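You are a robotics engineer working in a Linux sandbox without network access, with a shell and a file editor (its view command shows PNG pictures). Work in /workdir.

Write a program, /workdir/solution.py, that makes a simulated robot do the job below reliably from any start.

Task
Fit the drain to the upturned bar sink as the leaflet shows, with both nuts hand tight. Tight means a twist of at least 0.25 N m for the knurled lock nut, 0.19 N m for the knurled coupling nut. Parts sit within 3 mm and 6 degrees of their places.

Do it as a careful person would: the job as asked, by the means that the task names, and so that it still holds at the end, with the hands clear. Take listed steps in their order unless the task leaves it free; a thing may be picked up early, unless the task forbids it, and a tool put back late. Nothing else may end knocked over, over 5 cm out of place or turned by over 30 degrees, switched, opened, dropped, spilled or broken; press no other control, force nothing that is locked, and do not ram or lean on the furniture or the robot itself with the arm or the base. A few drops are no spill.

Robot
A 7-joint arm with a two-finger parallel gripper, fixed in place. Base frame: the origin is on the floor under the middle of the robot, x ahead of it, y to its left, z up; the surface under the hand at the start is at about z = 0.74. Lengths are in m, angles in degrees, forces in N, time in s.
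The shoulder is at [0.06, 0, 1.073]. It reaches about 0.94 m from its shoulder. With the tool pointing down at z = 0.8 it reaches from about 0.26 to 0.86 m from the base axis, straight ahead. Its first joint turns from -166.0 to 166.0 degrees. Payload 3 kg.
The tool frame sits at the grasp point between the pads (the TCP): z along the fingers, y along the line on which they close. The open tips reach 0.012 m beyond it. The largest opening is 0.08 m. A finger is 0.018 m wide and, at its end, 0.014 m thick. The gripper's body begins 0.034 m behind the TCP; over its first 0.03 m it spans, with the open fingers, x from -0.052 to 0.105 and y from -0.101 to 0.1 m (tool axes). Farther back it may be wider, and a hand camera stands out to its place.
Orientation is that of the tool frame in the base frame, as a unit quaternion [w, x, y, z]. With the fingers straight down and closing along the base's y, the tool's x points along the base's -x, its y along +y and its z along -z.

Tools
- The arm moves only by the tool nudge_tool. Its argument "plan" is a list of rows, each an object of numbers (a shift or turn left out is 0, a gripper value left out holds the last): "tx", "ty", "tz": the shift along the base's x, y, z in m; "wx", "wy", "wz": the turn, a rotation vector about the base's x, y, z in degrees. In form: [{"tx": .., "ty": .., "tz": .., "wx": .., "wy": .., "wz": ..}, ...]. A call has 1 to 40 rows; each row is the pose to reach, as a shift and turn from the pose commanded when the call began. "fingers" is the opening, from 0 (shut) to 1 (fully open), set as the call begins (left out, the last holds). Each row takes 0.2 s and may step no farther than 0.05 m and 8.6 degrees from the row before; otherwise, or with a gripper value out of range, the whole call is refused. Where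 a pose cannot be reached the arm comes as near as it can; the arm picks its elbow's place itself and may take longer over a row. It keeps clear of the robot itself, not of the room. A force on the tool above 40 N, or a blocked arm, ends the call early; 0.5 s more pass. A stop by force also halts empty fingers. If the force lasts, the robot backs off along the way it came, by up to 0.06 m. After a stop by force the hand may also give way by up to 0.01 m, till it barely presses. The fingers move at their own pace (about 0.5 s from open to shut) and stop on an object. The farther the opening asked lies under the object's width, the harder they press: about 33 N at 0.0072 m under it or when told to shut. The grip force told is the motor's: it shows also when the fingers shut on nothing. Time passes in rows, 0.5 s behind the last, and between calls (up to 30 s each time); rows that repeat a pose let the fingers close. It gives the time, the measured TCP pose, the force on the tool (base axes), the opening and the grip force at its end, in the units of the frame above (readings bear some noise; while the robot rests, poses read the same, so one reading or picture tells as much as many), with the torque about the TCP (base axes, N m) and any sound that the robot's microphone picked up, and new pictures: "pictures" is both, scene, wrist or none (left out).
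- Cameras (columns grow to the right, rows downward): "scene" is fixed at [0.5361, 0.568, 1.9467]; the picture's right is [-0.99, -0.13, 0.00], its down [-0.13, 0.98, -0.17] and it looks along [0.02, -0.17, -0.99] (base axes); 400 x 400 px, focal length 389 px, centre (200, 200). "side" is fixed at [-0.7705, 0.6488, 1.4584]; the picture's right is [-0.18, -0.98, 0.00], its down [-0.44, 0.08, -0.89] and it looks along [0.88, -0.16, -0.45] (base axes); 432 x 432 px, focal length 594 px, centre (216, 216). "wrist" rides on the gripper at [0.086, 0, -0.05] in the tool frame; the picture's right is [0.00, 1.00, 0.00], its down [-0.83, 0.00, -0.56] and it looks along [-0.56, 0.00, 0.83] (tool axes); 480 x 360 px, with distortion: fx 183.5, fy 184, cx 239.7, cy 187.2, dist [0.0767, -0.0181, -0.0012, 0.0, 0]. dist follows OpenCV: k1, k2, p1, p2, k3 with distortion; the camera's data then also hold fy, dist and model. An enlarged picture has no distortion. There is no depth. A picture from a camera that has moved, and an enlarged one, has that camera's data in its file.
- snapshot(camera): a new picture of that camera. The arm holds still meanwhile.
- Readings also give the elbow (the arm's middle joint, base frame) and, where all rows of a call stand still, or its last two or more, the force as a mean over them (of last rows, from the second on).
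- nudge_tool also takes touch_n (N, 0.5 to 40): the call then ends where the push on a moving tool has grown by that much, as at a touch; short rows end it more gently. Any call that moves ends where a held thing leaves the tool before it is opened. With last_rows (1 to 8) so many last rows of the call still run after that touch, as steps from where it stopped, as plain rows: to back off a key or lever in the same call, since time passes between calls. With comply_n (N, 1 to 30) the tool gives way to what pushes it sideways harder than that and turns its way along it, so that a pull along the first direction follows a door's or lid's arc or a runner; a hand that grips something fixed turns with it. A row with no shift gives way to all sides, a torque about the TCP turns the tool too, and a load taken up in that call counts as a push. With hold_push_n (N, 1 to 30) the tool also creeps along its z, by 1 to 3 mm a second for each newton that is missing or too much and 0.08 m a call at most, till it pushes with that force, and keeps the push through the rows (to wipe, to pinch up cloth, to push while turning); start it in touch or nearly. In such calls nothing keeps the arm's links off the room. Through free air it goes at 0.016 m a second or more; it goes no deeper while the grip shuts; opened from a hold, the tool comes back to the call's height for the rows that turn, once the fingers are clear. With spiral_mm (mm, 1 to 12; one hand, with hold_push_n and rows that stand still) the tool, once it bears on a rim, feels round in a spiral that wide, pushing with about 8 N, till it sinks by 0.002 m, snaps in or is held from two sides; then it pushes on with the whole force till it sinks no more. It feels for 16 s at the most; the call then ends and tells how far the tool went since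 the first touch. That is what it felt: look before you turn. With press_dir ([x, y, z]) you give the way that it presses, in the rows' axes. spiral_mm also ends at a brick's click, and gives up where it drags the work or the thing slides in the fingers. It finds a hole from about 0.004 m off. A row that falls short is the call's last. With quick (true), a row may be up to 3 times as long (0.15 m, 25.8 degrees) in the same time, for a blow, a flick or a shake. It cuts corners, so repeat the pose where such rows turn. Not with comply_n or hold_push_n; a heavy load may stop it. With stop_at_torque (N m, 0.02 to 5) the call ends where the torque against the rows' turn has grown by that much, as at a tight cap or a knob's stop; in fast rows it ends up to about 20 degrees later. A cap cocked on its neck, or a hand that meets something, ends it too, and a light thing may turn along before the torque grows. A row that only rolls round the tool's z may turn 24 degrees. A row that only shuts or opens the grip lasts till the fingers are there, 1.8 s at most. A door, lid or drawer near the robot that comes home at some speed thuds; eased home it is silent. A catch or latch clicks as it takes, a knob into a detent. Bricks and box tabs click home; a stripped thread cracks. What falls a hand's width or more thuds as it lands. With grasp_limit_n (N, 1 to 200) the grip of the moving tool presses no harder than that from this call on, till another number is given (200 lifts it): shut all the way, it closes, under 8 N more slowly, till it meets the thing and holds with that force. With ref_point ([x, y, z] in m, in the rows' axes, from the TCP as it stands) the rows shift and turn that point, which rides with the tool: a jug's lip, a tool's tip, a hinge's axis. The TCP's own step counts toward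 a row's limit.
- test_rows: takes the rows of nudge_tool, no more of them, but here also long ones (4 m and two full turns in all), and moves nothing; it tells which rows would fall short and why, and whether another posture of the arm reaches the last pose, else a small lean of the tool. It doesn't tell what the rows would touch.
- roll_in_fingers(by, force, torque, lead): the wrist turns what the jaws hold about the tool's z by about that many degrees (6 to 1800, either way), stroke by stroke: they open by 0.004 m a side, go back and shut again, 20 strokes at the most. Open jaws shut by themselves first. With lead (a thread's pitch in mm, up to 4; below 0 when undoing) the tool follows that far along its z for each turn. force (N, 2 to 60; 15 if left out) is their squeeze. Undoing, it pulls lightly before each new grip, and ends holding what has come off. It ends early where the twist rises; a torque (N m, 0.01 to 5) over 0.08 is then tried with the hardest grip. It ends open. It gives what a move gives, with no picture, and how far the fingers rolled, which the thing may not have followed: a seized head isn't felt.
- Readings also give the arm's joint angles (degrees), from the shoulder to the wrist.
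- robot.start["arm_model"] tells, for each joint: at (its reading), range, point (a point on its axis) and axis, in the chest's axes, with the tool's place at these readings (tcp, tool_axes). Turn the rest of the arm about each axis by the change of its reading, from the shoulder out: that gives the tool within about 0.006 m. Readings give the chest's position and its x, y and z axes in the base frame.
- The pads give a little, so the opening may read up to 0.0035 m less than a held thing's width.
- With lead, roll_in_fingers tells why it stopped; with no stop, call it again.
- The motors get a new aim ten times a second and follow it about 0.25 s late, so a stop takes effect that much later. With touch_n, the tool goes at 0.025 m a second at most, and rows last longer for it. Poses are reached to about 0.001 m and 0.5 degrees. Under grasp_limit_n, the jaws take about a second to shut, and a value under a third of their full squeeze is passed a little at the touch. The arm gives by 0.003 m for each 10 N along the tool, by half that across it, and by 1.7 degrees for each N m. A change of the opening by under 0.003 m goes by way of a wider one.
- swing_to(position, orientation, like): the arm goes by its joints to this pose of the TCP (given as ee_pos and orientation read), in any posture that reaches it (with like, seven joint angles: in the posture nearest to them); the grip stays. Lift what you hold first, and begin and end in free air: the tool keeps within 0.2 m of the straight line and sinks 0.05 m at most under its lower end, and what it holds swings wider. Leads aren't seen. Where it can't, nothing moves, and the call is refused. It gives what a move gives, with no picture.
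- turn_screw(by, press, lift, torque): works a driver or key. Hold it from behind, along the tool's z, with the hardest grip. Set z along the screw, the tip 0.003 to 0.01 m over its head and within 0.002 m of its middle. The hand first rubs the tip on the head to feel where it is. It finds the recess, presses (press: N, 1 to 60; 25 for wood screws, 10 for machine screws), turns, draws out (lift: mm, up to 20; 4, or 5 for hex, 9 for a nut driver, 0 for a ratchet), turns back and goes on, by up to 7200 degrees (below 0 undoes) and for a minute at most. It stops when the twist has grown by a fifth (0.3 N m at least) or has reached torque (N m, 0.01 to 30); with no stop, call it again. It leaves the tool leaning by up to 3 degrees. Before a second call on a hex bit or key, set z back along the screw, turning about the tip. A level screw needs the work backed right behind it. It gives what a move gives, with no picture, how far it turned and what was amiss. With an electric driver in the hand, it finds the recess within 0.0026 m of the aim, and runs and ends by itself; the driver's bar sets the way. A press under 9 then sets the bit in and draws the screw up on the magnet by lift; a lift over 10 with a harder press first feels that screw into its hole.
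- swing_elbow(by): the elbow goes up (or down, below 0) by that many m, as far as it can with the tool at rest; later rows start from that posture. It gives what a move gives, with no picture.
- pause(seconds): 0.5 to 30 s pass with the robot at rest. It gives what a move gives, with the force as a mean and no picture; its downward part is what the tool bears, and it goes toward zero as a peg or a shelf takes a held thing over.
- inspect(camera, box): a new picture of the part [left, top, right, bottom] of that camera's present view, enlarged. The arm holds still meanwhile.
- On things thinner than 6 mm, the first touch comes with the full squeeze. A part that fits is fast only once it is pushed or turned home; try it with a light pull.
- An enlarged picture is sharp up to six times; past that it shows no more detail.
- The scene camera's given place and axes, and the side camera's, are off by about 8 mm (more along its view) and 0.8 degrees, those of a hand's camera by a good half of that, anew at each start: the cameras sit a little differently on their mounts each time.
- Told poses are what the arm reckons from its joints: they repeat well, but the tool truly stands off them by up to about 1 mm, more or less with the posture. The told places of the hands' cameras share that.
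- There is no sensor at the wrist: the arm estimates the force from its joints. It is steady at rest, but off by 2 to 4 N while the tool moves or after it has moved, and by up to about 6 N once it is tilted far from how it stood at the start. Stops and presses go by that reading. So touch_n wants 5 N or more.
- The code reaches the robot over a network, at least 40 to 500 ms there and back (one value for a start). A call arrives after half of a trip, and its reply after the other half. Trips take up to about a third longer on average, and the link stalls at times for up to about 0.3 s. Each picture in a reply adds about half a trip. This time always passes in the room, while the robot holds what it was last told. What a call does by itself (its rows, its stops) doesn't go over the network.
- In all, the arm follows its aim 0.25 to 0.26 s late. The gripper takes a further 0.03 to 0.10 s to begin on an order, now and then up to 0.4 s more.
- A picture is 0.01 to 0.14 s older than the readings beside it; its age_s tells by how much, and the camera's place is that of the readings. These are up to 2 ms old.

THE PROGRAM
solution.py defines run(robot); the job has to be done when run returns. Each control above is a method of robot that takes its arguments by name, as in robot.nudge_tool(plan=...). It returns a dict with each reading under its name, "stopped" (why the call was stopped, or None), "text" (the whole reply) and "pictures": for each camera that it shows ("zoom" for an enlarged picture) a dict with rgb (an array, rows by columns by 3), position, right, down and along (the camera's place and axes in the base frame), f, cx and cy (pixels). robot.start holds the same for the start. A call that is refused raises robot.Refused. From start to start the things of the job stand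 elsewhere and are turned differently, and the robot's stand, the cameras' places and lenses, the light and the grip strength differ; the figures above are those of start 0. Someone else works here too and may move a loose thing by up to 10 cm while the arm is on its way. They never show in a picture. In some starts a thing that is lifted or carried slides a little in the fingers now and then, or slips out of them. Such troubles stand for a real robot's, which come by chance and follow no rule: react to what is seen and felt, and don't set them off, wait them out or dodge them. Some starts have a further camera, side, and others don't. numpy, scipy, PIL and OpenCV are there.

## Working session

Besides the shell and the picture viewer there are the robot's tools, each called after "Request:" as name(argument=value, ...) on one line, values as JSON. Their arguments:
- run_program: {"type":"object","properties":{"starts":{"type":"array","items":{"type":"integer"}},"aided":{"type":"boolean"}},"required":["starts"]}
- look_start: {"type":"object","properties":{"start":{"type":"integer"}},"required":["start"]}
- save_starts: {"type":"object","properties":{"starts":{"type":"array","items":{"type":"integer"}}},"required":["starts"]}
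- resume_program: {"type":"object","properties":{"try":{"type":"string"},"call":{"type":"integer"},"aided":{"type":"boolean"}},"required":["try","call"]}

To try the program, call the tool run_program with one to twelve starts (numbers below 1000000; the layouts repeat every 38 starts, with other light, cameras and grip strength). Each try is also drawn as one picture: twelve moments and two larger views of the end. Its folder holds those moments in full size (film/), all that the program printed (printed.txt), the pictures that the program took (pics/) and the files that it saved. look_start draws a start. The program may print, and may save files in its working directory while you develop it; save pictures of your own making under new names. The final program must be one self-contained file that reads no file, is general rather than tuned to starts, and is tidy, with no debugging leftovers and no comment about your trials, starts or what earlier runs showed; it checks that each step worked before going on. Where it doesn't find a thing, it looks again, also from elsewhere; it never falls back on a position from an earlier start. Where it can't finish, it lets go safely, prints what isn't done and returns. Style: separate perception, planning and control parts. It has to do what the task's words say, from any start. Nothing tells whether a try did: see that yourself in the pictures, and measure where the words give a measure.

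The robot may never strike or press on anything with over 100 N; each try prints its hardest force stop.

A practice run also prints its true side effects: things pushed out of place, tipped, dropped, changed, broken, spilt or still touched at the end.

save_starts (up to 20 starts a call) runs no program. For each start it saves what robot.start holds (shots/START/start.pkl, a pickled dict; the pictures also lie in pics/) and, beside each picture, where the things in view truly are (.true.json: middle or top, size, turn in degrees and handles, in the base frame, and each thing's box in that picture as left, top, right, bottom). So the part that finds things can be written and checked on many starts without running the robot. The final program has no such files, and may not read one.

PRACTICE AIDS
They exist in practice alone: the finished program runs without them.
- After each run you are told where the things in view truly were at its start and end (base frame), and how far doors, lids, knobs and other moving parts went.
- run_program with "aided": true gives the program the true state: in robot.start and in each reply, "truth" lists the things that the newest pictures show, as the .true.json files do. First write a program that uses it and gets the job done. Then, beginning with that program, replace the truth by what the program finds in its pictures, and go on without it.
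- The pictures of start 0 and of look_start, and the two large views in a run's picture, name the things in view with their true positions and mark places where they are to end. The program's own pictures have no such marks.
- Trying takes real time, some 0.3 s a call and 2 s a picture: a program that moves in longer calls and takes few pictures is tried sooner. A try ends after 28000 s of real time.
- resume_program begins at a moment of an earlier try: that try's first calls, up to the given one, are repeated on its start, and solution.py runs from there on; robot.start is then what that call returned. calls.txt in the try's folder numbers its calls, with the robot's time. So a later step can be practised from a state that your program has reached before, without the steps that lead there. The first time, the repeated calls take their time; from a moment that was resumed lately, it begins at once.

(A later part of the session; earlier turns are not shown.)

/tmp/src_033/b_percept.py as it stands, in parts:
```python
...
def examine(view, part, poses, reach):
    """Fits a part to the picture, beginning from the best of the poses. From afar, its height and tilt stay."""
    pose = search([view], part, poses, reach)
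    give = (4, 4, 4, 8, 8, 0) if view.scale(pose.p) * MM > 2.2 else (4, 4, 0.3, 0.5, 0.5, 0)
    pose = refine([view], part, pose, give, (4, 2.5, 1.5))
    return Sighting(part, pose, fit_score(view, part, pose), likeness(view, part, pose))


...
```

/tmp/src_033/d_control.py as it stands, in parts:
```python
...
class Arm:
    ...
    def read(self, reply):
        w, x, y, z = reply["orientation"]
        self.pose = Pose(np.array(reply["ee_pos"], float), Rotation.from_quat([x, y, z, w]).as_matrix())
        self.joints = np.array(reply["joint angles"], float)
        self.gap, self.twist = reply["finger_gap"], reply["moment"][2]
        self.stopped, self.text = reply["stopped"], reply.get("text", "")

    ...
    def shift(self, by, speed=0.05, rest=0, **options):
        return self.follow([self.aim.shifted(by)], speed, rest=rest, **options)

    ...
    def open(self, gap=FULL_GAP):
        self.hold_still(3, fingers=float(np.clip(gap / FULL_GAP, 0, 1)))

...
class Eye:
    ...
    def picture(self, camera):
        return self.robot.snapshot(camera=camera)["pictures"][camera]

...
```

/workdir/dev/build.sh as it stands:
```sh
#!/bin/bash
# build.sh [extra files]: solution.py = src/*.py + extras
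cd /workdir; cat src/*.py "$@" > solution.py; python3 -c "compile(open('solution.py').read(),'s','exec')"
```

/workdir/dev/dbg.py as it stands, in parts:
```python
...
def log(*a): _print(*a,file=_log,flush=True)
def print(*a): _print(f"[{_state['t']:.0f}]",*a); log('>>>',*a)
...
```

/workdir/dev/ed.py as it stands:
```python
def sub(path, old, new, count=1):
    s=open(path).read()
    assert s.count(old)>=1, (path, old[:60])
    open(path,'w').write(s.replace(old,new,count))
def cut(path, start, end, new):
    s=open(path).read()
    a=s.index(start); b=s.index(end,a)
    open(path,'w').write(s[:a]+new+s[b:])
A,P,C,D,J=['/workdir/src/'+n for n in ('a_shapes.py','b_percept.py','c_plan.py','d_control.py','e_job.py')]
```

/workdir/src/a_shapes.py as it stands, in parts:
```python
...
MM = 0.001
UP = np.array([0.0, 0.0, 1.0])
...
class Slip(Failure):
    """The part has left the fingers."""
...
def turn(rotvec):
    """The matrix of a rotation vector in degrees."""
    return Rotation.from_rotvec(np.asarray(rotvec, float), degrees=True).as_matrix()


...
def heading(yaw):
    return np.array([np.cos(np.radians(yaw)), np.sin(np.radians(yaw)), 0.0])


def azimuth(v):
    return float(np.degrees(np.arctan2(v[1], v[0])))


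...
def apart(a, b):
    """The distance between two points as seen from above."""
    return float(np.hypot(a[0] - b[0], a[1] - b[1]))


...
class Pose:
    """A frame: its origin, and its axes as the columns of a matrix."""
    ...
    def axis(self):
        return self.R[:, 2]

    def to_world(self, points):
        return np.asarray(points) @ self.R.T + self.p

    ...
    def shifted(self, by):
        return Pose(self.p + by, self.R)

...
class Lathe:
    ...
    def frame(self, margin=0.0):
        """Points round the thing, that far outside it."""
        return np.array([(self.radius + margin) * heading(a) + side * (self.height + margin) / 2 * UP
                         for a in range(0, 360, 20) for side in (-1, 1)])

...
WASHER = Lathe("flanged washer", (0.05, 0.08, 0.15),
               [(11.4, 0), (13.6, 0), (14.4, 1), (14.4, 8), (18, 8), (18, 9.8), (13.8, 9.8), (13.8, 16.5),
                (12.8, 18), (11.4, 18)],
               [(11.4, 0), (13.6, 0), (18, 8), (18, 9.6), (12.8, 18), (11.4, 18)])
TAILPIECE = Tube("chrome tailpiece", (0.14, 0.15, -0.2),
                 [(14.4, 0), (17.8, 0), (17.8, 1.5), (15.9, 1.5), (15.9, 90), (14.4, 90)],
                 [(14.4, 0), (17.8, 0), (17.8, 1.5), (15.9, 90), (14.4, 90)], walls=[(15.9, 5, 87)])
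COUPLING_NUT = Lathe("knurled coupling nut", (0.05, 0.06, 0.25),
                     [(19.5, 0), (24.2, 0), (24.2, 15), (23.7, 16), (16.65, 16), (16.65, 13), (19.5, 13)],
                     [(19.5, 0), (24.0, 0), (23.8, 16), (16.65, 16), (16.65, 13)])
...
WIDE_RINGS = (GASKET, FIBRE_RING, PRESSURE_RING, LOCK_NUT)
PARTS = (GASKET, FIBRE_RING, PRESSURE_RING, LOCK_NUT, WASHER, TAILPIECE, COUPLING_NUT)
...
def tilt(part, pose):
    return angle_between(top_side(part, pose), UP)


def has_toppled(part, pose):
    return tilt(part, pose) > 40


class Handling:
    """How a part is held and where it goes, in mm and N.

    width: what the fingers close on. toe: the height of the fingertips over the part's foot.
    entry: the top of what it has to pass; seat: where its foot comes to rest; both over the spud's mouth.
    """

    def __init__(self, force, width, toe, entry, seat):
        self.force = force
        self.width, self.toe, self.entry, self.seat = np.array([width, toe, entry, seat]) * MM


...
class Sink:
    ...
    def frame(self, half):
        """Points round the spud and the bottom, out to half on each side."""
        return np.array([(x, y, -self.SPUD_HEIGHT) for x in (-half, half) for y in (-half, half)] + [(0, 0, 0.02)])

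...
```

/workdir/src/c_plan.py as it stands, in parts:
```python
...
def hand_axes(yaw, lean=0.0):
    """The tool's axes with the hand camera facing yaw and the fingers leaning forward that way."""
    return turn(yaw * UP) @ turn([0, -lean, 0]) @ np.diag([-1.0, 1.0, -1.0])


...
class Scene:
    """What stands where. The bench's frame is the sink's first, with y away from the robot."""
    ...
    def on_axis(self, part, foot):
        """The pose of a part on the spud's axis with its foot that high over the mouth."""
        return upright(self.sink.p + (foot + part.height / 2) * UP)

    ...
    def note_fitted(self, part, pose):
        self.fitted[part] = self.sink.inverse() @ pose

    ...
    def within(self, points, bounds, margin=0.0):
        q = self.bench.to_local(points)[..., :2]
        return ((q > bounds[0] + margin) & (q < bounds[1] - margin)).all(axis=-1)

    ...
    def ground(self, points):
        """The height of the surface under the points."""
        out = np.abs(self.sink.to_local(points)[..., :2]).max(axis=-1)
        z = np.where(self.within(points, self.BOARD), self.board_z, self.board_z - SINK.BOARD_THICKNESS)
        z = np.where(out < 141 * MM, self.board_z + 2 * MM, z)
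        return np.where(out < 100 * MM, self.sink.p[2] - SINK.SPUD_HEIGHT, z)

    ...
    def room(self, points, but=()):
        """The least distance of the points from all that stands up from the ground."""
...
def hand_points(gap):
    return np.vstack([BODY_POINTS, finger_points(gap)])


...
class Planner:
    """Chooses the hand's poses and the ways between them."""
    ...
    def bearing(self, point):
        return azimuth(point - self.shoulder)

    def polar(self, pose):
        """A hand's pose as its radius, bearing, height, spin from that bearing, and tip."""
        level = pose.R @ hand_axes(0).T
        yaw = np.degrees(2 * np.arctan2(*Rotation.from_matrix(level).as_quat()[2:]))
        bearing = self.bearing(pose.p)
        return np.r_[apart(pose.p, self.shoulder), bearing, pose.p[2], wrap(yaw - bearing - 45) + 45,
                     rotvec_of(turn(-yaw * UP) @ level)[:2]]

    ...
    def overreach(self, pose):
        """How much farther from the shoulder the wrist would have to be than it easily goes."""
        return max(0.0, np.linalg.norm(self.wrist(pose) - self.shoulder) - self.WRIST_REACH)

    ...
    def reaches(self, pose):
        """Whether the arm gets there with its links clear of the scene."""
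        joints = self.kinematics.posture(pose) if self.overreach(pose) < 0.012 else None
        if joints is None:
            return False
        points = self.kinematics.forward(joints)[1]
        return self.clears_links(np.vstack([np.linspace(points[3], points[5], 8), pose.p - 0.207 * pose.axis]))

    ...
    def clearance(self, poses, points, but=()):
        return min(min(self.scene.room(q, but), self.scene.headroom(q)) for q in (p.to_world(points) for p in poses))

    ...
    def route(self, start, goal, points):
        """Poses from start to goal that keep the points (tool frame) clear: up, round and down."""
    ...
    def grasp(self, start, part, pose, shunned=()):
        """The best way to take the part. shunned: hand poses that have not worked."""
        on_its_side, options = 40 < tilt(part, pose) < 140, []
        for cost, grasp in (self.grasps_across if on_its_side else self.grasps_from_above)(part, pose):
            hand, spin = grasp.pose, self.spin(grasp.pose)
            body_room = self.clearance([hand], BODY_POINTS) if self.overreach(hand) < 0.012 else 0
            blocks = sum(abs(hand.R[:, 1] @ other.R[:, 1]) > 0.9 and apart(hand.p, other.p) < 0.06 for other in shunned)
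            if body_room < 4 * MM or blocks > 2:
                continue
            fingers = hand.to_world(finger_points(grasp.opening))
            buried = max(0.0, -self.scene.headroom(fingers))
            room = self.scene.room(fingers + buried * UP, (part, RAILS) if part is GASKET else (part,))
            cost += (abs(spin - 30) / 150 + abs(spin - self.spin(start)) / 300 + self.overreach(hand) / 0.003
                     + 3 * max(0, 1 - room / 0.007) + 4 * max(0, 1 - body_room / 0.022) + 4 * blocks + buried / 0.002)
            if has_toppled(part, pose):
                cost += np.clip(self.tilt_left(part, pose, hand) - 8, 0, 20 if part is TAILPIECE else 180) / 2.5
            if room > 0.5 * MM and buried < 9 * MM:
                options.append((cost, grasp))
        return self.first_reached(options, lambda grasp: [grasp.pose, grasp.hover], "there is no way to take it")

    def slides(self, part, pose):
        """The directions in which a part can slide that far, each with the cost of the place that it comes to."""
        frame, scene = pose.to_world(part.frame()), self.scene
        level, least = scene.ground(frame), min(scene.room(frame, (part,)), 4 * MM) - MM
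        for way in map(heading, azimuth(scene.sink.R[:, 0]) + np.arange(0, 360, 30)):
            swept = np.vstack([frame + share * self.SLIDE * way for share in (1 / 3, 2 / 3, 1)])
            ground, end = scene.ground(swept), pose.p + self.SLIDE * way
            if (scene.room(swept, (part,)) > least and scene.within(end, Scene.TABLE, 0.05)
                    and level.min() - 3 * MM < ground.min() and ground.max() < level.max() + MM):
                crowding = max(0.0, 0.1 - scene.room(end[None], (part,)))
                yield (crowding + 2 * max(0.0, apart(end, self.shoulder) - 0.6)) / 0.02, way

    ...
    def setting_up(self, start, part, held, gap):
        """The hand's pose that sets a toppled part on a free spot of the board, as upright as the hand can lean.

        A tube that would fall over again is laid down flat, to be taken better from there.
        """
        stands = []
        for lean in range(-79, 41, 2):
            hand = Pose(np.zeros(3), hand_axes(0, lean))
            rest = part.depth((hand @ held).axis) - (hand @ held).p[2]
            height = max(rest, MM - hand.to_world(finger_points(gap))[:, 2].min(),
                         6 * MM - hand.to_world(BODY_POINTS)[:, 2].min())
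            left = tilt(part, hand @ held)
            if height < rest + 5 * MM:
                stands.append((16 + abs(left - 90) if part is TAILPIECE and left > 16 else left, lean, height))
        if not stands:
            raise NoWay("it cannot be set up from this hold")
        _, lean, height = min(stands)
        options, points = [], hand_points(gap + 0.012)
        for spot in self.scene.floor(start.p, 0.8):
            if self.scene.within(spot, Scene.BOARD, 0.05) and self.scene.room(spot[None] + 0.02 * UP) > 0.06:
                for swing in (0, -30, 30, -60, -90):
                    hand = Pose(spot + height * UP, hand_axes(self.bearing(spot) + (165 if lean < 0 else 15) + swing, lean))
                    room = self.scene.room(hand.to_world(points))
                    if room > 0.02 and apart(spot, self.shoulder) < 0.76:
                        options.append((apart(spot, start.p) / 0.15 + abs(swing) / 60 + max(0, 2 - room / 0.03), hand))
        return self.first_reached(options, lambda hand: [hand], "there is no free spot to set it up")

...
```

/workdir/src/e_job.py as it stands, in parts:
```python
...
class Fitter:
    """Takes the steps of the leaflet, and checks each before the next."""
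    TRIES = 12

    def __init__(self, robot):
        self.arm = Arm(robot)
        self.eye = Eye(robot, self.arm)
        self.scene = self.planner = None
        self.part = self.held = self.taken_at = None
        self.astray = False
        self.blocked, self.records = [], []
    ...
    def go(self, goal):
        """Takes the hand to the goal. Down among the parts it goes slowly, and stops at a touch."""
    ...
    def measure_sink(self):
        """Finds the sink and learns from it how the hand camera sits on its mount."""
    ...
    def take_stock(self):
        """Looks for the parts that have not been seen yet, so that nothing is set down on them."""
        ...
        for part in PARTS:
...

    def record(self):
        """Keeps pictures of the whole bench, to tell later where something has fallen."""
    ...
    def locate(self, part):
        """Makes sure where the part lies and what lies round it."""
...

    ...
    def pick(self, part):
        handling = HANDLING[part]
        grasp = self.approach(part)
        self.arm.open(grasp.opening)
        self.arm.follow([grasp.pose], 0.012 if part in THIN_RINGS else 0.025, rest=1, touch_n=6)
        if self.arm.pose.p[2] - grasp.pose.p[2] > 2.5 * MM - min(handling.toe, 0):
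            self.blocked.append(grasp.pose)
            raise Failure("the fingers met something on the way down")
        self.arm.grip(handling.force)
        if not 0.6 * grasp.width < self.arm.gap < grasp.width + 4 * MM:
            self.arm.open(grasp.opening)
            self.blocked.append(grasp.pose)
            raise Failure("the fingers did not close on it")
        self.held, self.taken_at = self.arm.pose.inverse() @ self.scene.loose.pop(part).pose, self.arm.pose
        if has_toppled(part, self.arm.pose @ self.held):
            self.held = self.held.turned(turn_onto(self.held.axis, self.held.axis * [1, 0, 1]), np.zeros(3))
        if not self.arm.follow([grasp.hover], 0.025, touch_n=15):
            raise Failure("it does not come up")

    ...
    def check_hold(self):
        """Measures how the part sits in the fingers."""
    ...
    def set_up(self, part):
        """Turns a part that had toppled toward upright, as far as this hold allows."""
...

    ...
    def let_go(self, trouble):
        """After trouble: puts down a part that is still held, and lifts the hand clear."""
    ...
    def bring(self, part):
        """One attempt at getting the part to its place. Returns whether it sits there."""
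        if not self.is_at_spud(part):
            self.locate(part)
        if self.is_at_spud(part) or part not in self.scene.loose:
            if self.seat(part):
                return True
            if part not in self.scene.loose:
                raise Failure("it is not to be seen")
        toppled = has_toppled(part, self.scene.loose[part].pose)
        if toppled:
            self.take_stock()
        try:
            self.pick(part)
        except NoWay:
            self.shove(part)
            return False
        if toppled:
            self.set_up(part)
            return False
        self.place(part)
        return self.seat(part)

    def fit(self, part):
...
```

```bash
cd /workdir && cat > /tmp/e4.py <<'E'
exec(open('/workdir/dev/ed.py').read())
sub(C,"for way in map(heading, azimuth(scene.sink.R[:, 0]) + np.arange(0, 360, 30)):","for yaw in np.r_[azimuth(scene.sink.R[:, 0]) + np.arange(0, 360, 30), azimuth(pose.axis), azimuth(-pose.axis)]:\n            way = heading(yaw)")
sub(C,"scene.within(end, Scene.TABLE, 0.05)","scene.within(end, Scene.TABLE, 0.035)")
E
python3 /tmp/e4.py; cat > dev/topple2.py <<'E'


# ---- development: parts put down in awkward ways ----
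_place=Fitter.place; _count={}; DROP={WASHER:3,TAILPIECE:2}; SKIP=WIDE_RINGS+(COUPLING_NUT,)
_ga=Planner.grasps_from_above
def _leaning_only(self,part,pose):
    force=part is WASHER and _count.get(part,0)<DROP[part] and tilt(part,pose)<40
    for c,g in _ga(self,part,pose): yield c+(abs(-self.polar(g.pose)[5]-30)/2 if force else 0),g
Planner.grasps_from_above=_leaning_only
_su=Fitter.set_up
def _lay(self,part):
    """lay the tube beside the wall"""
    if part is not TAILPIECE or _count.get('lay'): return _su(self,part)
    _count['lay']=1; rng=_state['rng']; P=self.planner; sc=self.scene; self.check_hold()
    pts=np.vstack([hand_points(self.arm.gap+0.012),self.held.to_world(part.frame())])
    R=self.arm.aim.R; ax=(self.arm.aim@self.held).axis
    for _ in range(3000):
        p=sc.bench.to_world([rng.uniform(0.15,0.18),rng.uniform(-0.06,0.06),0]); p[2]=0.90
        R2=turn((azimuth(sc.bench.R[:,1])+rng.choice([0,180])+rng.uniform(-12,12)-azimuth(ax))*UP)@R
        h=Pose(p-R2@self.held.p,R2); h=h.shifted(-0.07*UP)
        if P.clearance([h],pts)>0.005 and P.overreach(h)==0 and P.reaches(h):
            try: P.route(self.arm.aim,h,pts); break
            except NoWay: pass
    self.go(h); self.arm.open(self.arm.gap+0.012); self.arm.shift(0.03*UP)
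    self.eye.picture('wrist'); self.eye.picture('scene'); t=_T.get(part.name); log('DROPPED',part.name,t and (t['centre'],t.get('tilt')))
    raise Slip("forced drop")
Fitter.set_up=_lay
def _dropping(self,part):
    if _count.get(part,0)>=DROP.get(part,0): return _place(self,part)
    _count[part]=_count.get(part,0)+1; rng=_state['rng']; P=self.planner; sc=self.scene
    self.check_hold()
    pts=np.vstack([hand_points(self.arm.gap+0.02),self.held.to_world(part.frame())])
    for _ in range(3000):
        p=sc.bench.to_world([rng.uniform(0.13,0.32),rng.uniform(-0.1,0.1),0]); p[2]=sc.ground(p)
        lean=rng.uniform(28,55)*rng.choice([-1,1]) if part is TAILPIECE else rng.uniform(-79,-50)
        h=Pose(p,hand_axes(P.bearing(p)+rng.uniform(-60,190),lean))
        h=h.shifted((p[2]-h.to_world(pts)[:,2].min()+rng.uniform(0.005,0.02))*UP)
        if P.clearance([h],pts)>0.005 and sc.room(p[None]+0.01*UP)>0.03 and P.overreach(h)==0 and P.reaches(h):
            try: P.route(self.arm.aim,h,pts); break
            except NoWay: pass
    self.go(h)
    self.arm.open()
    self.arm.shift(0.03*UP)
    self.eye.picture('wrist'); self.eye.picture('scene'); t=_T.get(part.name); log('DROPPED',part.name,t and (t['centre'],t.get('tilt')))
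    raise Slip("forced drop")
Fitter.place=_dropping
def _run(robot):
    p=robot.start['ee_pos']; _state['rng']=np.random.default_rng(int(1e4*(p[0]+p[1]+p[2]))+SEED)
    Fitter.TRIES=12; f=Fitter(robot); f.measure_sink(); f.record()
    for part in PARTS:
        if part in SKIP: continue
        try: f.fit(part); print('OK',part.name)
        except Failure as e:
            print('FAILED',part.name,e); f.held=None
            if part is WASHER: f.scene.note_fitted(part,f.scene.on_axis(part,-0.008))
SEED=1
E
bash dev/build.sh dev/dbg.py dev/topple2.py
```

```text
(no output)
```

Request:
run_program(starts=[4,12], aided=true)

```text
start 4: the program ran to its end; ended at 1121 s after 488 calls; force stops 0; side effects: none; picture: runs/035_start4/film.png
truly, at the start (base frame, m): rubber gasket middle [0.237, 0.548, 0.759], turned -45.0 degrees; fibre friction ring middle [0.173, 0.64, 0.758], turned -45.0 degrees; pressure ring middle [0.237, 0.739, 0.753], turned -37.0 degrees; flanged washer middle [0.716, 0.189, 0.758], turned -96.0 degrees; chrome tailpiece middle [0.671, 0.317, 0.794], turned 90.0 degrees; knurled lock nut middle [0.181, 0.492, 0.755], turned -130.0 degrees; knurled coupling nut middle [0.68, 0.126, 0.757], turned -16.0 degrees; bar sink middle [0.463, 0.421, 0.828], turned -45.0 degrees
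truly, at the end (base frame, m): rubber gasket middle [0.237, 0.548, 0.759], turned -45.0 degrees; fibre friction ring middle [0.173, 0.64, 0.758], turned -45.0 degrees; pressure ring middle [0.237, 0.739, 0.753], turned -37.0 degrees; flanged washer middle [0.464, 0.421, 0.908], turned -108.0 degrees; chrome tailpiece middle [0.465, 0.421, 0.954], turned 167.0 degrees; knurled lock nut middle [0.181, 0.492, 0.755], turned -130.0 degrees; knurled coupling nut middle [0.68, 0.126, 0.757], turned -16.0 degrees; bar sink middle [0.463, 0.421, 0.828], turned -45.0 degrees; drain job board middle [0.456, 0.414, 0.749], turned -45.0 degrees; drain leaflet middle [0.834, 0.476, 0.873], turned -52.0 degrees; copper manifold middle [0.497, 0.518, 0.644], turned -45.0 degrees; manifold job board middle [0.495, 0.516, 0.604], turned -45.0 degrees
[129] The flanged washer: forced drop.
[200] The flanged washer: forced drop.
[370] The flanged washer: it is not where it seemed to be.
[522] The flanged washer: forced drop.
[592] OK flanged washer
[629] The chrome tailpiece: the arm was stopped on its way.
[706] The chrome tailpiece: forced drop.
[770] The chrome tailpiece: forced drop.
[1120] OK chrome tailpiece

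start 12: the program ran to its end; ended at 1413 s after 514 calls; force stops 0; side effects: none; picture: runs/035_start12/film.png
truly, at the start (base frame, m): rubber gasket middle [0.166, 0.619, 0.759], turned -45.0 degrees; fibre friction ring middle [0.103, 0.711, 0.758], turned -45.0 degrees; pressure ring middle [0.267, 0.75, 0.753], turned -91.0 degrees; flanged washer middle [0.516, 0.325, 0.758], turned 177.0 degrees; chrome tailpiece middle [0.551, 0.172, 0.794], turned -144.0 degrees; knurled lock nut middle [0.187, 0.817, 0.755], turned 123.0 degrees; knurled coupling nut middle [0.616, 0.267, 0.757], turned 61.0 degrees
truly, at the end (base frame, m): rubber gasket middle [0.166, 0.619, 0.759], turned -45.0 degrees; fibre friction ring middle [0.103, 0.711, 0.758], turned -45.0 degrees; pressure ring middle [0.267, 0.75, 0.753], turned -91.0 degrees; flanged washer middle [0.393, 0.492, 0.908], turned -94.0 degrees; chrome tailpiece middle [0.586, 0.154, 0.766], turned -93.0 degrees; knurled lock nut middle [0.187, 0.817, 0.755], turned 123.0 degrees; knurled coupling nut middle [0.616, 0.267, 0.757], turned 61.0 degrees; bar sink middle [0.392, 0.491, 0.828], turned -45.0 degrees; drain job board middle [0.385, 0.484, 0.749], turned -45.0 degrees; medium cross divider middle [0.611, 0.304, 0.404], turned 45.0 degrees; medium cross divider middle [0.574, 0.341, 0.404], turned 45.0 degrees
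[122] The flanged washer: forced drop.
[188] The flanged washer: forced drop.
[254] The flanged washer: forced drop.
[298] The flanged washer: the fingers met something on the way down.
[356] The flanged washer: the fingers met something on the way down.
[413] The flanged washer: the fingers met something on the way down.
[577] OK flanged washer
[622] The chrome tailpiece: forced drop.
[722] The chrome tailpiece: forced drop.
[1149] The chrome tailpiece: the arm was stopped on its way.
[1199] The chrome tailpiece: the arm was stopped on its way.
[1248] The chrome tailpiece: the arm was stopped on its way.
[1413] FAILED chrome tailpiece the chrome tailpiece could not be fitted
```

```bash
cd /workdir; G='DROPPED\|>>>\|STUDY\|setting_up\|shoving\|  grasp\|check_hold [0-9.]*s held\|stopped in'; echo START4; grep -a "$G" runs/035_start4/log.txt | cut -c1-190
```

```text
START4
  grasp 1.2s polar [682.9  16.  776.2 120.    0.  -30. ] open 42 body 16
  grasp 1.3s polar [682.7  16.  776.5 120.    0.  -30. ] open 42 body 16
  check_hold 0.7s held [ 6.8  0.3 15.2] [-29.   -1.1 -49.4]
DROPPED flanged washer ([0.616, 0.11, 0.758], 0)
>>> The flanged washer: forced drop.
  #[18, 19] STUDY 4.3s at [606.3 131.7 749.5] scale 1.8 flanged washer fit 0.70 col 1.00 p[615.7 109.6 759. ] tilt 0.3 err[-0.3 -0.4  1. ] ttilt 0
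  grasp 1.4s polar [566.4  11.2 776.7  30.    0.  -30. ] open 42 body 16
  grasp 1.4s polar [566.5  11.2 776.5  30.    0.  -30. ] open 42 body 16
  check_hold 0.7s held [ 9.1  0.  15.3] [-29.    0.4 -49.4]
DROPPED flanged washer ([0.654, 0.145, 0.766], 67)
>>> The flanged washer: forced drop.
  #[28, 29] STUDY 4.5s at [645.  139.6 749.5] scale 1.8 flanged washer fit 0.48 col 1.00 p[653.6 145.3 766.2] tilt 68.7 err[-0.4  0.3  0.2] ttilt 67
  grasp 0.4s polar [611.1  13.8 766.2 -49.6   0.   -8. ] open 52 body 14
  grasp 0.4s polar [611.3  13.7 766.8 -49.2   0.   -8. ] open 52 body 14
  check_hold 0.8s held [-0.3  0.  -1. ] [ 48.7   1.7 -30.1]
  setting_up 0.1s polar [545.6  13.1 765.7 135.   -0.   45. ] tilt 13
  #[37, 38] STUDY 4.6s at [590.5 124.3 749.5] scale 1.8 flanged washer fit 0.69 col 1.00 p[589.3 125.1 758.7] tilt 179.4 err[ 0.3 -0.9  0.7] ttilt 0
  grasp 1.3s polar [543.8  13.3 776.3  30.    0.  -30. ] open 42 body 16
  grasp 1.3s polar [543.6  13.3 776.7  30.    0.  -30. ] open 42 body 16
  check_hold 0.6s held [ 6.3 -0.2 16.7] [-28.9  -0.  -49.5]
  setting_up 0.1s polar [545.6  13.1 777.5  15.    0.  -31. ] tilt 1
  #[47, 48] STUDY 4.0s at [594.6 124.6 749.5] scale 1.8 flanged washer fit 0.65 col 1.00 p[592.5 123.6 758.9] tilt 179.3 err[-0.5 -0.4  0.9] ttilt 0
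  grasp 1.4s polar [546.7  13.1 776.6  30.    0.  -30. ] open 42 body 16
>>> The flanged washer: it is not where it seemed to be.
  #[59, 60] STUDY 4.1s at [630.4  79.5 749.5] scale 1.7 flanged washer fit 0.68 col 1.00 p[630.   81.5 758.8] tilt 179.4 err[-0.  -0.5  0.8] ttilt 0
  grasp 1.4s polar [575.8   8.1 776.5  30.    0.  -30. ] open 42 body 16
  grasp 1.3s polar [575.7   8.1 776.4  30.    0.  -30. ] open 42 body 16
  check_hold 0.6s held [ 9.5 -0.2 14.9] [-29.    0.4 -49.4]
  setting_up 0.1s polar [545.6  13.1 777.5  15.    0.  -31. ] tilt 1
  #[66, 67] STUDY 4.0s at [591.4 124.5 749.5] scale 1.8 flanged washer fit 0.66 col 1.00 p[591.5 124.6 759. ] tilt 0.1 err[-0.5 -0.4  1. ] ttilt 0
  grasp 1.5s polar [545.9  13.2 776.7  30.    0.  -30. ] open 42 body 16
  grasp 1.3s polar [546.   13.2 776.4  30.    0.  -30. ] open 42 body 16
  check_hold 0.6s held [ 7.  -0.1 16.8] [-29.   -0.6 -49.4]
DROPPED flanged washer ([0.601, 0.108, 0.758], 0)
>>> The flanged washer: forced drop.
  #[76, 77] STUDY 4.0s at [609.2 128.  749.5] scale 1.8 flanged washer fit 0.70 col 1.00 p[601.1 107.  759.1] tilt 0.1 err[ 0.1 -1.   1.1] ttilt 0
  grasp 1.3s polar [551.6  11.2 773.6  30.    0.    0. ] open 42 body 39
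  grasp 1.3s polar [551.6  11.2 773.3  30.    0.    0. ] open 42 body 39
  check_hold 0.7s held [-0.3  0.  13.6] [  0.    0.  -57.3]
   [587] nudge n8 {'touch_n': 6} p[463.5 420.3 922.8] F[ 0.2 -0.5  1.6] Mz0.15 g26.4/12.9 j3 10 stopped in row 8: the force on the tool changed by as much as was asked; the commanded pos
>>> OK flanged washer
  grasp 0.9s polar [688.5  27.4 817.6  15.    0.    0. ] open 46 body 12
  grasp 1.1s polar [688.9  27.4 817.6  15.    0.    0. ] open 46 body 12
  check_hold 0.6s held [ 0.6 -0.1 22.7] [ -0.2   0.2 -57.3]
   [629] nudge n22 {'touch_n': 10} p[731.6 272.7 873.9] F[ 0.  -2.1 -3. ] Mz-0.11 g31.8/25.9 j3 -39 the forearm leant on something, up to 43 N | hardest press of base, trunk or arm so far: 4
>>> The chrome tailpiece: the arm was stopped on its way.
   [643] nudge n8 {'touch_n': 7} p[671.  317.6 817.6] F[ 0.5 -1.1  2.2] Mz-0.11 g31.8/25.8 j3 7 hardest press of base, trunk or arm so far: 42 N | stopped in row 8: the force on the tool cha
  #[95, 96] STUDY 8.6s at [670.7 317.3 749.5] scale 1.4 chrome tailpiece fit 0.51 col 1.00 p[670.5 317.4 794.5] tilt 0.4 err[-0.5 -0.6  0.5] ttilt 0
  grasp 0.9s polar [688.1  27.5 817.5  15.    0.    0. ] open 46 body 12
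  grasp 1.0s polar [688.4  27.5 817.5  15.    0.    0. ] open 46 body 12
  check_hold 0.7s held [ 0.1 -0.  22.3] [  0.4  -0.  -57.3]
DROPPED chrome tailpiece ([0.68, 0.189, 0.774], 80)
>>> The chrome tailpiece: forced drop.
  #[102, 103] STUDY 9.5s at [682.8 219.8 749.5] scale 1.3 chrome tailpiece fit 0.46 col 1.00 p[679.9 188.5 774.2] tilt 80.5 err[-0.1 -0.5  0.2] ttilt 80
  grasp 0.9s polar [638.9  15.1 778.   67.7   0.    0. ] open 48 body 15
  grasp 1.0s polar [638.8  15.1 779.   67.7   0.    0. ] open 48 body 14
  check_hold 0.7s held [-23.    0.4   4.3] [ 56.3  -0.6 -10.5]
DROPPED chrome tailpiece ([0.555, 0.286, 0.766], 91)
>>> The chrome tailpiece: forced drop.
  #[108, 109] STUDY 9.0s at [552.6 281.7 749.5] scale 1.4 chrome tailpiece fit 0.47 col 1.00 p[555.2 285.6 766.2] tilt 90.7 err[ 0.2 -0.4  0.2] ttilt 91
  shoving 12.3s polar [678.5  32.4 764.6 102.5  -0.  -15. ] slide [-45.1 -50.9   0. ]
  shoving 12.3s polar [678.5  32.2 764.6 102.8  -0.  -15. ] slide [-48.  -48.1   0. ]
  #[115, 116] STUDY 8.7s at [507.7 236.2 749.5] scale 1.4 chrome tailpiece fit 0.44 col 1.00 p[504.4 246.3 765.8] tilt 90.0 err[-0.6  0.3 -0.2] ttilt 91
  grasp 0.6s polar [486.7  28.4 765.9  26.3   0.  -22. ] open 40 body 11
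  grasp 0.6s polar [486.3  28.3 767.3  26.5  -0.  -22. ] open 48 body 11
  check_hold 0.7s held [-19.2   0.3   7.3] [-53.3   0.5  21.1]
  setting_up 0.1s polar [493.   25.1 766.7  45.    0.  -21. ] tilt 91
   [912] nudge n8 {'touch_n': 7} p[507.  208.7 767.2] F[ 0.8 -1.3  2.2] Mz-0.01 g31.6/24.3 j3 11 hardest press of base, trunk or arm so far: 42 N | stopped in row 8: the force on the tool ch
  #[125, 126] STUDY 9.1s at [513.7 228.1 749.5] scale 1.4 chrome tailpiece fit 0.41 col 1.00 p[512.9 229.8 766.1] tilt 90.3 err[-0.1 -0.2  0.1] ttilt 91
  grasp 0.7s polar [511.5  27.3 766.   43.    0.  -15. ] open 48 body 10
  grasp 0.7s polar [511.5  27.3 766.7  43.   -0.  -15. ] open 48 body 10
  check_hold 0.7s held [ 4.4  0.4 -0.9] [-55.1   0.3  15.8]
  setting_up 0.1s polar [493.   25.1 766.8  45.   -0.  -15. ] tilt 91
   [973] nudge n8 {'touch_n': 7} p[506.7 208.4 766.7] F[1.3 0.2 2.5] Mz0.07 g31.4/24.9 j3 13 hardest press of base, trunk or arm so far: 42 N | stopped in row 8: the force on the tool change
  #[134, 135] STUDY 9.5s at [504.6 204.3 749.5] scale 1.4 chrome tailpiece fit 0.39 col 1.00 p[507.7 203.  765.8] tilt 90.1 err[-0.3 -0.  -0.2] ttilt 91
  grasp 0.8s polar [ 495.1   24.8  765.8 -134.5    0.    -8. ] open 48 body 10
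  grasp 0.9s polar [ 495.    24.8  766.3 -134.4    0.    -8. ] open 48 body 10
  check_hold 0.9s held [-5.2  0.2 -0.3] [56.8 -0.2 -7.2]
  setting_up 0.1s polar [671.2  61.6 800.7  75.    0.   79. ] tilt 4
  #[143, 144] STUDY 8.9s at [377.9 591.6 749.5] scale 1.3 chrome tailpiece fit 0.48 col 1.00 p[376.6 592.9 794.6] tilt 0.4 err[ 0.6 -0.1  0.6] ttilt 0
  grasp 0.8s polar [672.1  61.9 818.8  30.    0.    8. ] open 46 body 11
  grasp 0.8s polar [672.1  61.9 819.   30.    0.    8. ] open 46 body 11
  check_hold 0.7s held [-3.8  0.2 24.4] [  8.   -0.  -56.7]
   [1113] nudge n8 {'touch_n': 6} p[464.2 420.4 979.3] F[1.4 0.3 2.3] Mz0.01 g31.8/25.6 j3 -27 hardest press of base, trunk or arm so far: 42 N | stopped in row 8: the force on the tool chan
>>> OK chrome tailpiece
```

```bash
cd /workdir && G='DROPPED\|>>>\|STUDY\|setting_up\|shoving\|  grasp\|check_hold [0-9.]*s held\|stopped in'; echo START12; grep -a "$G" runs/035_start12/log.txt | cut -c1-190
```

```text
START12
  grasp 1.1s polar [560.3  35.6 777.2  45.    0.  -30. ] open 42 body 7
  grasp 1.1s polar [559.9  35.5 777.2  45.    0.  -30. ] open 42 body 7
  check_hold 0.7s held [ 8.6 -0.2 14.5] [-28.8   0.4 -49.6]
DROPPED flanged washer ([0.492, 0.346, 0.758], 0)
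>>> The flanged washer: forced drop.
  #[19, 20] STUDY 4.7s at [513.3 351.8 749.8] scale 2.1 flanged washer fit 0.71 col 1.00 p[491.1 346.3 758.9] tilt 0.2 err[-0.9  0.3  0.9] ttilt 0
  grasp 1.1s polar [553.3  38.8 776.5  60.    0.  -30. ] open 42 body 7
  grasp 1.2s polar [553.2  38.7 776.9  60.    0.  -30. ] open 42 body 7
  check_hold 0.6s held [ 5.7 -0.  17.3] [-28.7   0.  -49.6]
DROPPED flanged washer ([0.484, 0.364, 0.758], 0)
>>> The flanged washer: forced drop.
  #[26, 27] STUDY 4.4s at [509.  362.2 749.8] scale 2.1 flanged washer fit 0.65 col 1.00 p[483.8 364.3 759.3] tilt 0.1 err[-0.2  0.3  1.3] ttilt 0
  grasp 1.0s polar [559.2  40.7 776.9  75.    0.  -30. ] open 42 body 7
  grasp 1.1s polar [559.3  40.6 777.   75.    0.  -30. ] open 42 body 7
  check_hold 0.7s held [ 7.9  0.  14.6] [-28.5   0.1 -49.7]
DROPPED flanged washer ([0.516, 0.329, 0.767], 90)
>>> The flanged washer: forced drop.
  #[33, 34] STUDY 4.7s at [519.1 325.  749.8] scale 2.1 flanged washer fit 0.52 col 1.00 p[516.1 329.  767.4] tilt 90.5 err[0.1 0.  0.4] ttilt 90
  grasp 0.3s polar [562.7  35.8 767.4 -28.7   0.   54. ] open 52 body 9
  grasp 0.3s polar [563.3  35.8 769.  -28.7  -0.   54. ] open 52 body 10
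   [298] nudge n11 {'touch_n': 6} p[517.1 330.1 772. ] F[0.7 0.1 3.9] Mz-0.16 g51.9/0.1 j3 -13 stopped in row 11: the force on the tool changed by as much as was asked; the commanded po
>>> The flanged washer: the fingers met something on the way down.
  #[40, 41] STUDY 3.9s at [516.8 329.2 749.8] scale 2.1 flanged washer fit 0.54 col 1.00 p[515.9 328.9 767.9] tilt 90.3 err[-0.1 -0.1  0.9] ttilt 90
  grasp 0.2s polar [562.4  35.8 767.9 -28.4  -0.   54. ] open 52 body 9
  grasp 0.3s polar [563.2  35.8 767.5 -40.6   0.    8. ] open 52 body 8
  grasp 0.3s polar [562.4  35.8 768.6 -28.4  -0.   54. ] open 52 body 10
  grasp 0.3s polar [563.2  35.8 768.7 -28.6  -0.   54. ] open 52 body 10
   [356] nudge n11 {'touch_n': 6} p[517.  328.5 772.4] F[-0.4  1.1  4.2] Mz-0.15 g51.9/0.0 j3 -12 stopped in row 11: the force on the tool changed by as much as was asked; the commanded po
>>> The flanged washer: the fingers met something on the way down.
  #[48, 49] STUDY 3.9s at [516.8 328.9 749.8] scale 2.1 flanged washer fit 0.49 col 1.00 p[515.9 328.9 767.8] tilt 90.4 err[-0.1 -0.1  0.8] ttilt 90
  grasp 0.2s polar [562.5  35.8 767.8 -28.6   0.   54. ] open 52 body 9
  grasp 0.3s polar [562.8  35.8 767.8 -40.6  -0.    8. ] open 52 body 8
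  grasp 0.3s polar [562.4  35.8 768.6 -28.5  -0.   54. ] open 52 body 10
  grasp 0.2s polar [563.1  35.8 768.7 -28.7  -0.   54. ] open 52 body 10
   [413] nudge n11 {'touch_n': 6} p[516.7 329.7 772.3] F[ 1.2 -2.2  4.9] Mz-0.37 g51.9/0.3 j3 -11 stopped in row 11: the force on the tool changed by as much as was asked; the commanded po
>>> The flanged washer: the fingers met something on the way down.
  #[56, 57] STUDY 4.0s at [516.6 329.  749.8] scale 2.1 flanged washer fit 0.54 col 1.00 p[516.  328.9 767.5] tilt 90.4 err[ 0.  -0.1  0.5] ttilt 90
  shoving 26.5s polar [539.5  34.4 762.8  91.4   0.    0. ] slide [-67.5  -8.6   0. ]
  shoving 26.1s polar [539.1  34.4 762.8  91.4   0.    0. ] slide [-67.5  -8.5   0. ]
  #[63, 64] STUDY 4.1s at [448.5 320.6 749.8] scale 2.2 flanged washer fit 0.68 col 1.00 p[454.9 308.3 759.4] tilt 0.2 err[-0.1  0.3  1.4] ttilt 0
  grasp 0.9s polar [501.3  38.  776.   60.    0.  -15. ] open 42 body 22
  grasp 0.9s polar [501.3  37.9 776.   60.    0.  -15. ] open 42 body 22
  check_hold 0.7s held [ 4.1 -0.2 15.9] [-14.8  -0.2 -55.3]
   [571] nudge n8 {'touch_n': 6} p[392.  491.7 926.2] F[-0.8  1.5  3.8] Mz0.02 g26.4/13.0 j3 3 stopped in row 8: the force on the tool changed by as much as was asked; the commanded pos
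>>> OK flanged washer
  grasp 1.2s polar [520.   19.4 819.1  30.    0.    0. ] open 46 body 12
  grasp 1.1s polar [520.6  19.3 818.4  30.    0.    0. ] open 46 body 12
  check_hold 0.7s held [ 0.2 -0.3 22.9] [  0.2  -0.1 -57.3]
DROPPED chrome tailpiece ([0.652, 0.317, 0.774], 80)
>>> The chrome tailpiece: forced drop.
  #[85, 86] STUDY 8.6s at [662.4 342.  749.8] scale 1.5 chrome tailpiece fit 0.36 col 1.00 p[649.9 317.6 770.2] tilt 86.8 err[-2.1  0.6 -3.8] ttilt 80
  #[90, 91] STUDY 9.4s at [666.7 333.1 749.8] scale 1.4 chrome tailpiece fit 0.44 col 1.00 p[650.9 317.3 772.6] tilt 80.1 err[-1.1  0.3 -1.4] ttilt 80
  grasp 0.9s polar [652.9  27.1 776.5  37.7   0.    0. ] open 48 body 15
  grasp 0.9s polar [653.3  27.1 779.7  37.6   0.    0. ] open 48 body 15
  check_hold 0.7s held [-22.7  -0.2   3.9] [ 56.4   0.2 -10.2]
DROPPED chrome tailpiece ([0.524, 0.391, 0.766], 91)
>>> The chrome tailpiece: forced drop.
  #[95, 96] STUDY 8.9s at [520.9 388.7 749.8] scale 1.3 chrome tailpiece fit 0.39 col 1.00 p[523.4 392.  766. ] tilt 90.1 err[-0.6  1.  -0. ] ttilt 91
  shoving 11.5s polar [652.6  36.9 765.5 -26.7  -0.   22. ] slide [-48.  -48.2   0. ]
  shoving 10.7s polar [652.7  36.9 765.5 -26.7   0.   22. ] slide [-48.  -48.2   0. ]
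  #[101, 102] STUDY 8.7s at [476.5 343.3 749.8] scale 1.6 chrome tailpiece fit 0.37 col 1.00 p[491.7 356.9 765.6] tilt 88.5 err[-0.3 -0.1 -0.4] ttilt 91
  #[106, 107] STUDY 9.0s at [481.  352.8 749.8] scale 1.6 chrome tailpiece fit 0.41 col 1.00 p[492.  356.9 766.6] tilt 90.6 err[-0.  -0.1  0.6] ttilt 91
  shoving 12.7s polar [671.   39.9 764.   89.6   0.   -8. ] slide [-48.  -48.2   0. ]
  shoving 12.9s polar [670.7  40.8 764.9 103.7  -0.  -15. ] slide [-48.  -48.2   0. ]
  #[112, 113] STUDY 9.4s at [445.1 308.2 749.8] scale 1.6 chrome tailpiece fit 0.47 col 1.00 p[446.3 315.1 766.1] tilt 90.2 err[-0.7  0.1  0.1] ttilt 91
  shoving 10.6s polar [388.8  38.5 764.9  90.7   0.  -15. ] slide [51.6 44.3  0. ]
  shoving 10.2s polar [388.5  38.5 764.9  90.7   0.  -15. ] slide [51.6 44.3  0. ]
   [965] nudge n15 {'touch_n': 10} p[371.3 247.2 765.3] F[ 0.1 -0.2  1.6] Mz0.04 g80.0/0.0 j3 0 stopped in row 4: the force on the tool changed by as much as was asked; the commanded pos
  #[120, 121] STUDY 8.7s at [453.6 320.4 749.8] scale 1.6 chrome tailpiece fit 0.44 col 1.00 p[452.7 322.1 765.7] tilt 89.9 err[-0.3  0.1 -0.3] ttilt 91
  shoving 11.3s polar [489.7  37.  764.   77.4   0.   -8. ] slide [48.  48.2  0. ]
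  shoving 11.1s polar [489.2  37.  764.   77.4  -0.   -8. ] slide [48.  48.2  0. ]
   [1034] nudge n15 {'touch_n': 10} p[493.6 337.2 763.7] F[0.2 0.5 2.8] Mz0.19 g80.0/0.1 j3 3 stopped in row 15: the force on the tool changed by as much as was asked; the commanded po
  #[128, 129] STUDY 9.5s at [495.3 364.8 749.8] scale 1.6 chrome tailpiece fit 0.51 col 1.00 p[483.6 362.9 766.3] tilt 90.3 err[-0.4 -0.1  0.3] ttilt 91
  shoving 12.0s polar [581.9  39.  765.5 121.6  -0.  -22. ] slide [-42.6 -53.    0. ]
  shoving 12.7s polar [583.2  38.6 764.9 122.1  -0.  -15. ] slide [-48.  -48.2   0. ]
  #[134, 135] STUDY 9.0s at [436.2 315.7 749.8] scale 1.6 chrome tailpiece fit 0.45 col 1.00 p[456.3 330.8 766.5] tilt 90.2 err[-0.7  0.8  0.5] ttilt 91
  grasp 0.6s polar [495.3  39.2 766.6 207.3  -0.   30. ] open 48 body 8
   [1149] nudge n17 {'touch_n': 10} p[444.1 313.2 845.9] F[ 0.3 -1.6  4. ] Mz0.35 g79.8/0.1 j3 16 stopped in row 9: the force on the tool changed by as much as was asked; the commanded pos
>>> The chrome tailpiece: the arm was stopped on its way.
  #[140, 141] STUDY 9.1s at [456.3 330.8 749.8] scale 1.6 chrome tailpiece fit 0.44 col 1.00 p[456.2 330.7 766.6] tilt 90.6 err[-0.8  0.7  0.6] ttilt 91
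  grasp 0.6s polar [495.1  39.2 766.9 207.5  -0.   30. ] open 48 body 9
   [1199] nudge n17 {'touch_n': 10} p[443.  313.1 842.4] F[-0.3 -0.3  2.7] Mz0.07 g80.0/0.1 j3 10 stopped in row 10: the force on the tool changed by as much as was asked; the commanded po
>>> The chrome tailpiece: the arm was stopped on its way.
  #[146, 147] STUDY 8.6s at [456.2 330.7 749.8] scale 1.6 chrome tailpiece fit 0.42 col 1.00 p[456.4 330.6 766.8] tilt 90.7 err[-0.6 -0.4  0.8] ttilt 91
  grasp 0.6s polar [495.2  39.2 767.  207.6  -0.   30. ] open 48 body 9
   [1248] nudge n17 {'touch_n': 10} p[444.1 312.1 837.1] F[-0.8  0.9  3.1] Mz0.17 g80.0/0.1 j3 10 stopped in row 11: the force on the tool changed by as much as was asked; the commanded po
>>> The chrome tailpiece: the arm was stopped on its way.
  #[152, 153] STUDY 8.9s at [456.4 330.6 749.8] scale 1.6 chrome tailpiece fit 0.42 col 1.00 p[456.6 330.9 766.3] tilt 90.6 err[-0.4 -0.1  0.3] ttilt 91
  shoving 14.5s polar [542.   37.8 764.  122.    0.   -8. ] slide [-48.  -48.2   0. ]
  shoving 14.0s polar [542.   37.7 764.  122.   -0.   -8. ] slide [-48.  -48.2   0. ]
  #[160, 161] STUDY 9.4s at [408.6 282.8 749.8] scale 1.6 chrome tailpiece fit 0.45 col 1.00 p[419.2 300.1 766.3] tilt 90.7 err[0.2 0.1 0.3] ttilt 91
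  grasp 0.7s polar [446.3  39.9 766.6 180.4  -0.    8. ] open 48 body 5
  grasp 0.7s polar [445.4  40.  764.5 180.3   0.    8. ] open 48 body 6
  check_hold 0.8s held [22.5 -0.2  0.2] [56.7 -0.2  8.5]
  setting_up 0.1s polar [525.7  16.9 764.7 165.   -0.    9. ] tilt 90
   [1408] nudge n8 {'touch_n': 7} p[562.7 152.9 764.8] F[0.1 1.4 2.2] Mz0.3 g31.0/23.2 j3 3 stopped in row 8: the force on the tool changed by as much as was asked; the commanded pos
>>> FAILED chrome tailpiece the chrome tailpiece could not be fitted
```

```bash
cd /workdir && for f in runs/0[23]*/log.txt; do awk '/grasp_limit_n.: 15.0/ {match($0,/ g[0-9.]+\//); g=substr($0,RSTART+2,RLENGTH-3)+0; if (g>20 && g<32) {match($0,/\/[0-9.]+ j3/); printf "%s/%s ", g, substr($0,RSTART+1,RLENGTH-4)}}' $f; done; echo
```

```text
26.2/12.6 26.1/14.4 26.3/15.8 26.4/13.6 26.2/15.1 26.3/13.5 26.3/12.6 26.4/11.7 26.4/13.4 26.4/14.2 26.4/14.2 26.5/13.0 26.5/12.7 26.5/12.6 26.3/12.8 26.4/13.3 26.4/13.3 26.2/14.4 26.3/14.6 26.3/12.4 26.3/12.6 26.4/12.1 26.6/11.6 26.4/13.4 26.4/14.1 26.4/12.5 26.5/12.6 26.4/13.8 26.4/12.6 26.3/13.6 26.3/12.6 26.6/11.8 26.4/12.0 26.4/13.2 26.4/12.6 26.3/15.7 26.3/15.9 26.3/12.6 26.1/14.4 26.1/14.0 26.1/14.4 26.4/12.8 26.4/12.3 26.4/12.4 26.4/12.8 26.4/12.8 26.4/12.1 26.4/11.8 26.4/12.0 26.4/12.7 26.4/13.2 
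```

```bash
cd /workdir && cat > /tmp/e5.py <<'E'
exec(open('/workdir/dev/ed.py').read())
cut(C,'''            swept = np.vstack([frame + share''','''                crowding =''','''            swept = np.vstack([frame + share * self.SLIDE * way for share in (1 / 3, 2 / 3, 1)])
            end = pose.p + self.SLIDE * way
            if (scene.room(swept, [part]) > least and scene.within(end, Scene.TABLE, 0.035)
                    and scene.ground(end) > level.min() - 3 * MM and scene.ground(swept).max() < level.max() + MM):
''')
sub(C,'''            if self.scene.within(spot, Scene.BOARD, 0.05) and self.scene.room(spot[None] + 0.02 * UP) > 0.06:
''','''            crowding = max(0.0, 0.11 - self.scene.room(spot[None] + 0.02 * UP))
            if self.scene.within(spot, Scene.BOARD, 0.05) and crowding < 0.05 and apart(spot, self.shoulder) < 0.76:
''')
sub(C,'''                    if room > 0.02 and apart(spot, self.shoulder) < 0.76:
                        options.append((apart(spot, start.p) / 0.15 + abs(swing) / 60 + max(0, 2 - room / 0.03), hand))
''','''                    cost = apart(spot, start.p) / 0.15 + abs(swing) / 60 + max(0, 2 - room / 0.03) + crowding / 0.015
                    if room > 0.02:
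                        options.append((cost, hand))
''')
sub(J,'''        if self.arm.pose.p[2] - grasp.pose.p[2] > 2.5 * MM - min(handling.toe, 0):
''','''        on_its_side = lies_on_its_side(part, self.scene.loose[part].pose)
        if self.arm.pose.p[2] - grasp.pose.p[2] > (7 * MM if on_its_side or handling.toe < 0 else 2.5 * MM):
''')
sub(J,"        if has_toppled(part, self.arm.pose @ self.held):\n            self.held = self.held.turned","        if on_its_side:\n            self.held = self.held.turned")
sub(A,'''class Handling:''','''def lies_on_its_side(part, pose):
    return 40 < tilt(part, pose) < 140


class Handling:''')
sub(C,'''        on_its_side, options = 40 < tilt(part, pose) < 140, []
        for cost, grasp in (self.grasps_across if on_its_side else self.grasps_from_above)(part, pose):
''','''        options = []
        for cost, grasp in (self.grasps_across if lies_on_its_side(part, pose) else self.grasps_from_above)(part, pose):
''')
sub(J,'''        toppled = has_toppled(part, self.scene.loose[part].pose)
        if toppled:
            self.take_stock()
''','''        if has_toppled(part, self.scene.loose[part].pose):
            self.take_stock()
''')
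sub(J,'''        if toppled:
            self.set_up(part)''','''        if has_toppled(part, self.arm.pose @ self.held):
            self.set_up(part)''')
sub(J,"TRIES = 12","TRIES = 16")
E
python3 /tmp/e5.py; cat > dev/flip.py <<'E'


# ---- development: the washer is turned over on purpose ----
_FL=Pose(np.zeros(3),turn([180,0,0])); _ebw=examine_both_ways; _st=study
def examine_both_ways(view,part,poses,reach):
    a=examine(view,part,poses,reach); b=examine(view,part,[a.pose@_FL],[3*MM]*3)
    log('  BOTH',part.name,f"tilt {tilt(part,a.pose):.0f}: {a.fit:.2f}   tilt {tilt(part,b.pose):.0f}: {b.fit:.2f}  truth",_T.get(part.name,{}).get('tilt'))
    if _state.get('flip') and part is WASHER: return a
    return _ebw(view,part,poses,reach)
def study(views,part,place):
    r=_st(views,part,place)
    if _state.get('flip') and r.pose.axis@_state['axis']<0: r.pose=r.pose@_FL
    return r
def _run(robot):
    f=Fitter(robot); f.measure_sink(); f.record(); part=f.part=WASHER; f.locate(part)
    f.scene.loose[part].pose=f.scene.loose[part].pose@_FL; _state['flip']=True; f.take_stock()
    for _ in range(4):
        f.pick(part); log('GAP',f.arm.gap,_T[part.name].get('tilt'))
        f.set_up(part); _state['axis']=f.scene.loose[part].pose.axis; f.astray=True; f.locate(part)
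        print('tilt',tilt(part,f.scene.loose[part].pose),_T[part.name].get('tilt'))
        if tilt(part,f.scene.loose[part].pose)<20: break
    _state['flip']=False; _state['rng']=0
    f.locate(part); print('seen',tilt(part,f.scene.loose[part].pose))
    for _ in range(8):
        try:
            if f.bring(part): break
        except Failure as e: print(e); f.let_go(e)
    print('end',_T[part.name].get('tilt'))
    f.fit(TAILPIECE)
E
bash dev/build.sh dev/dbg.py dev/flip.py
```

```text
(no output)
```

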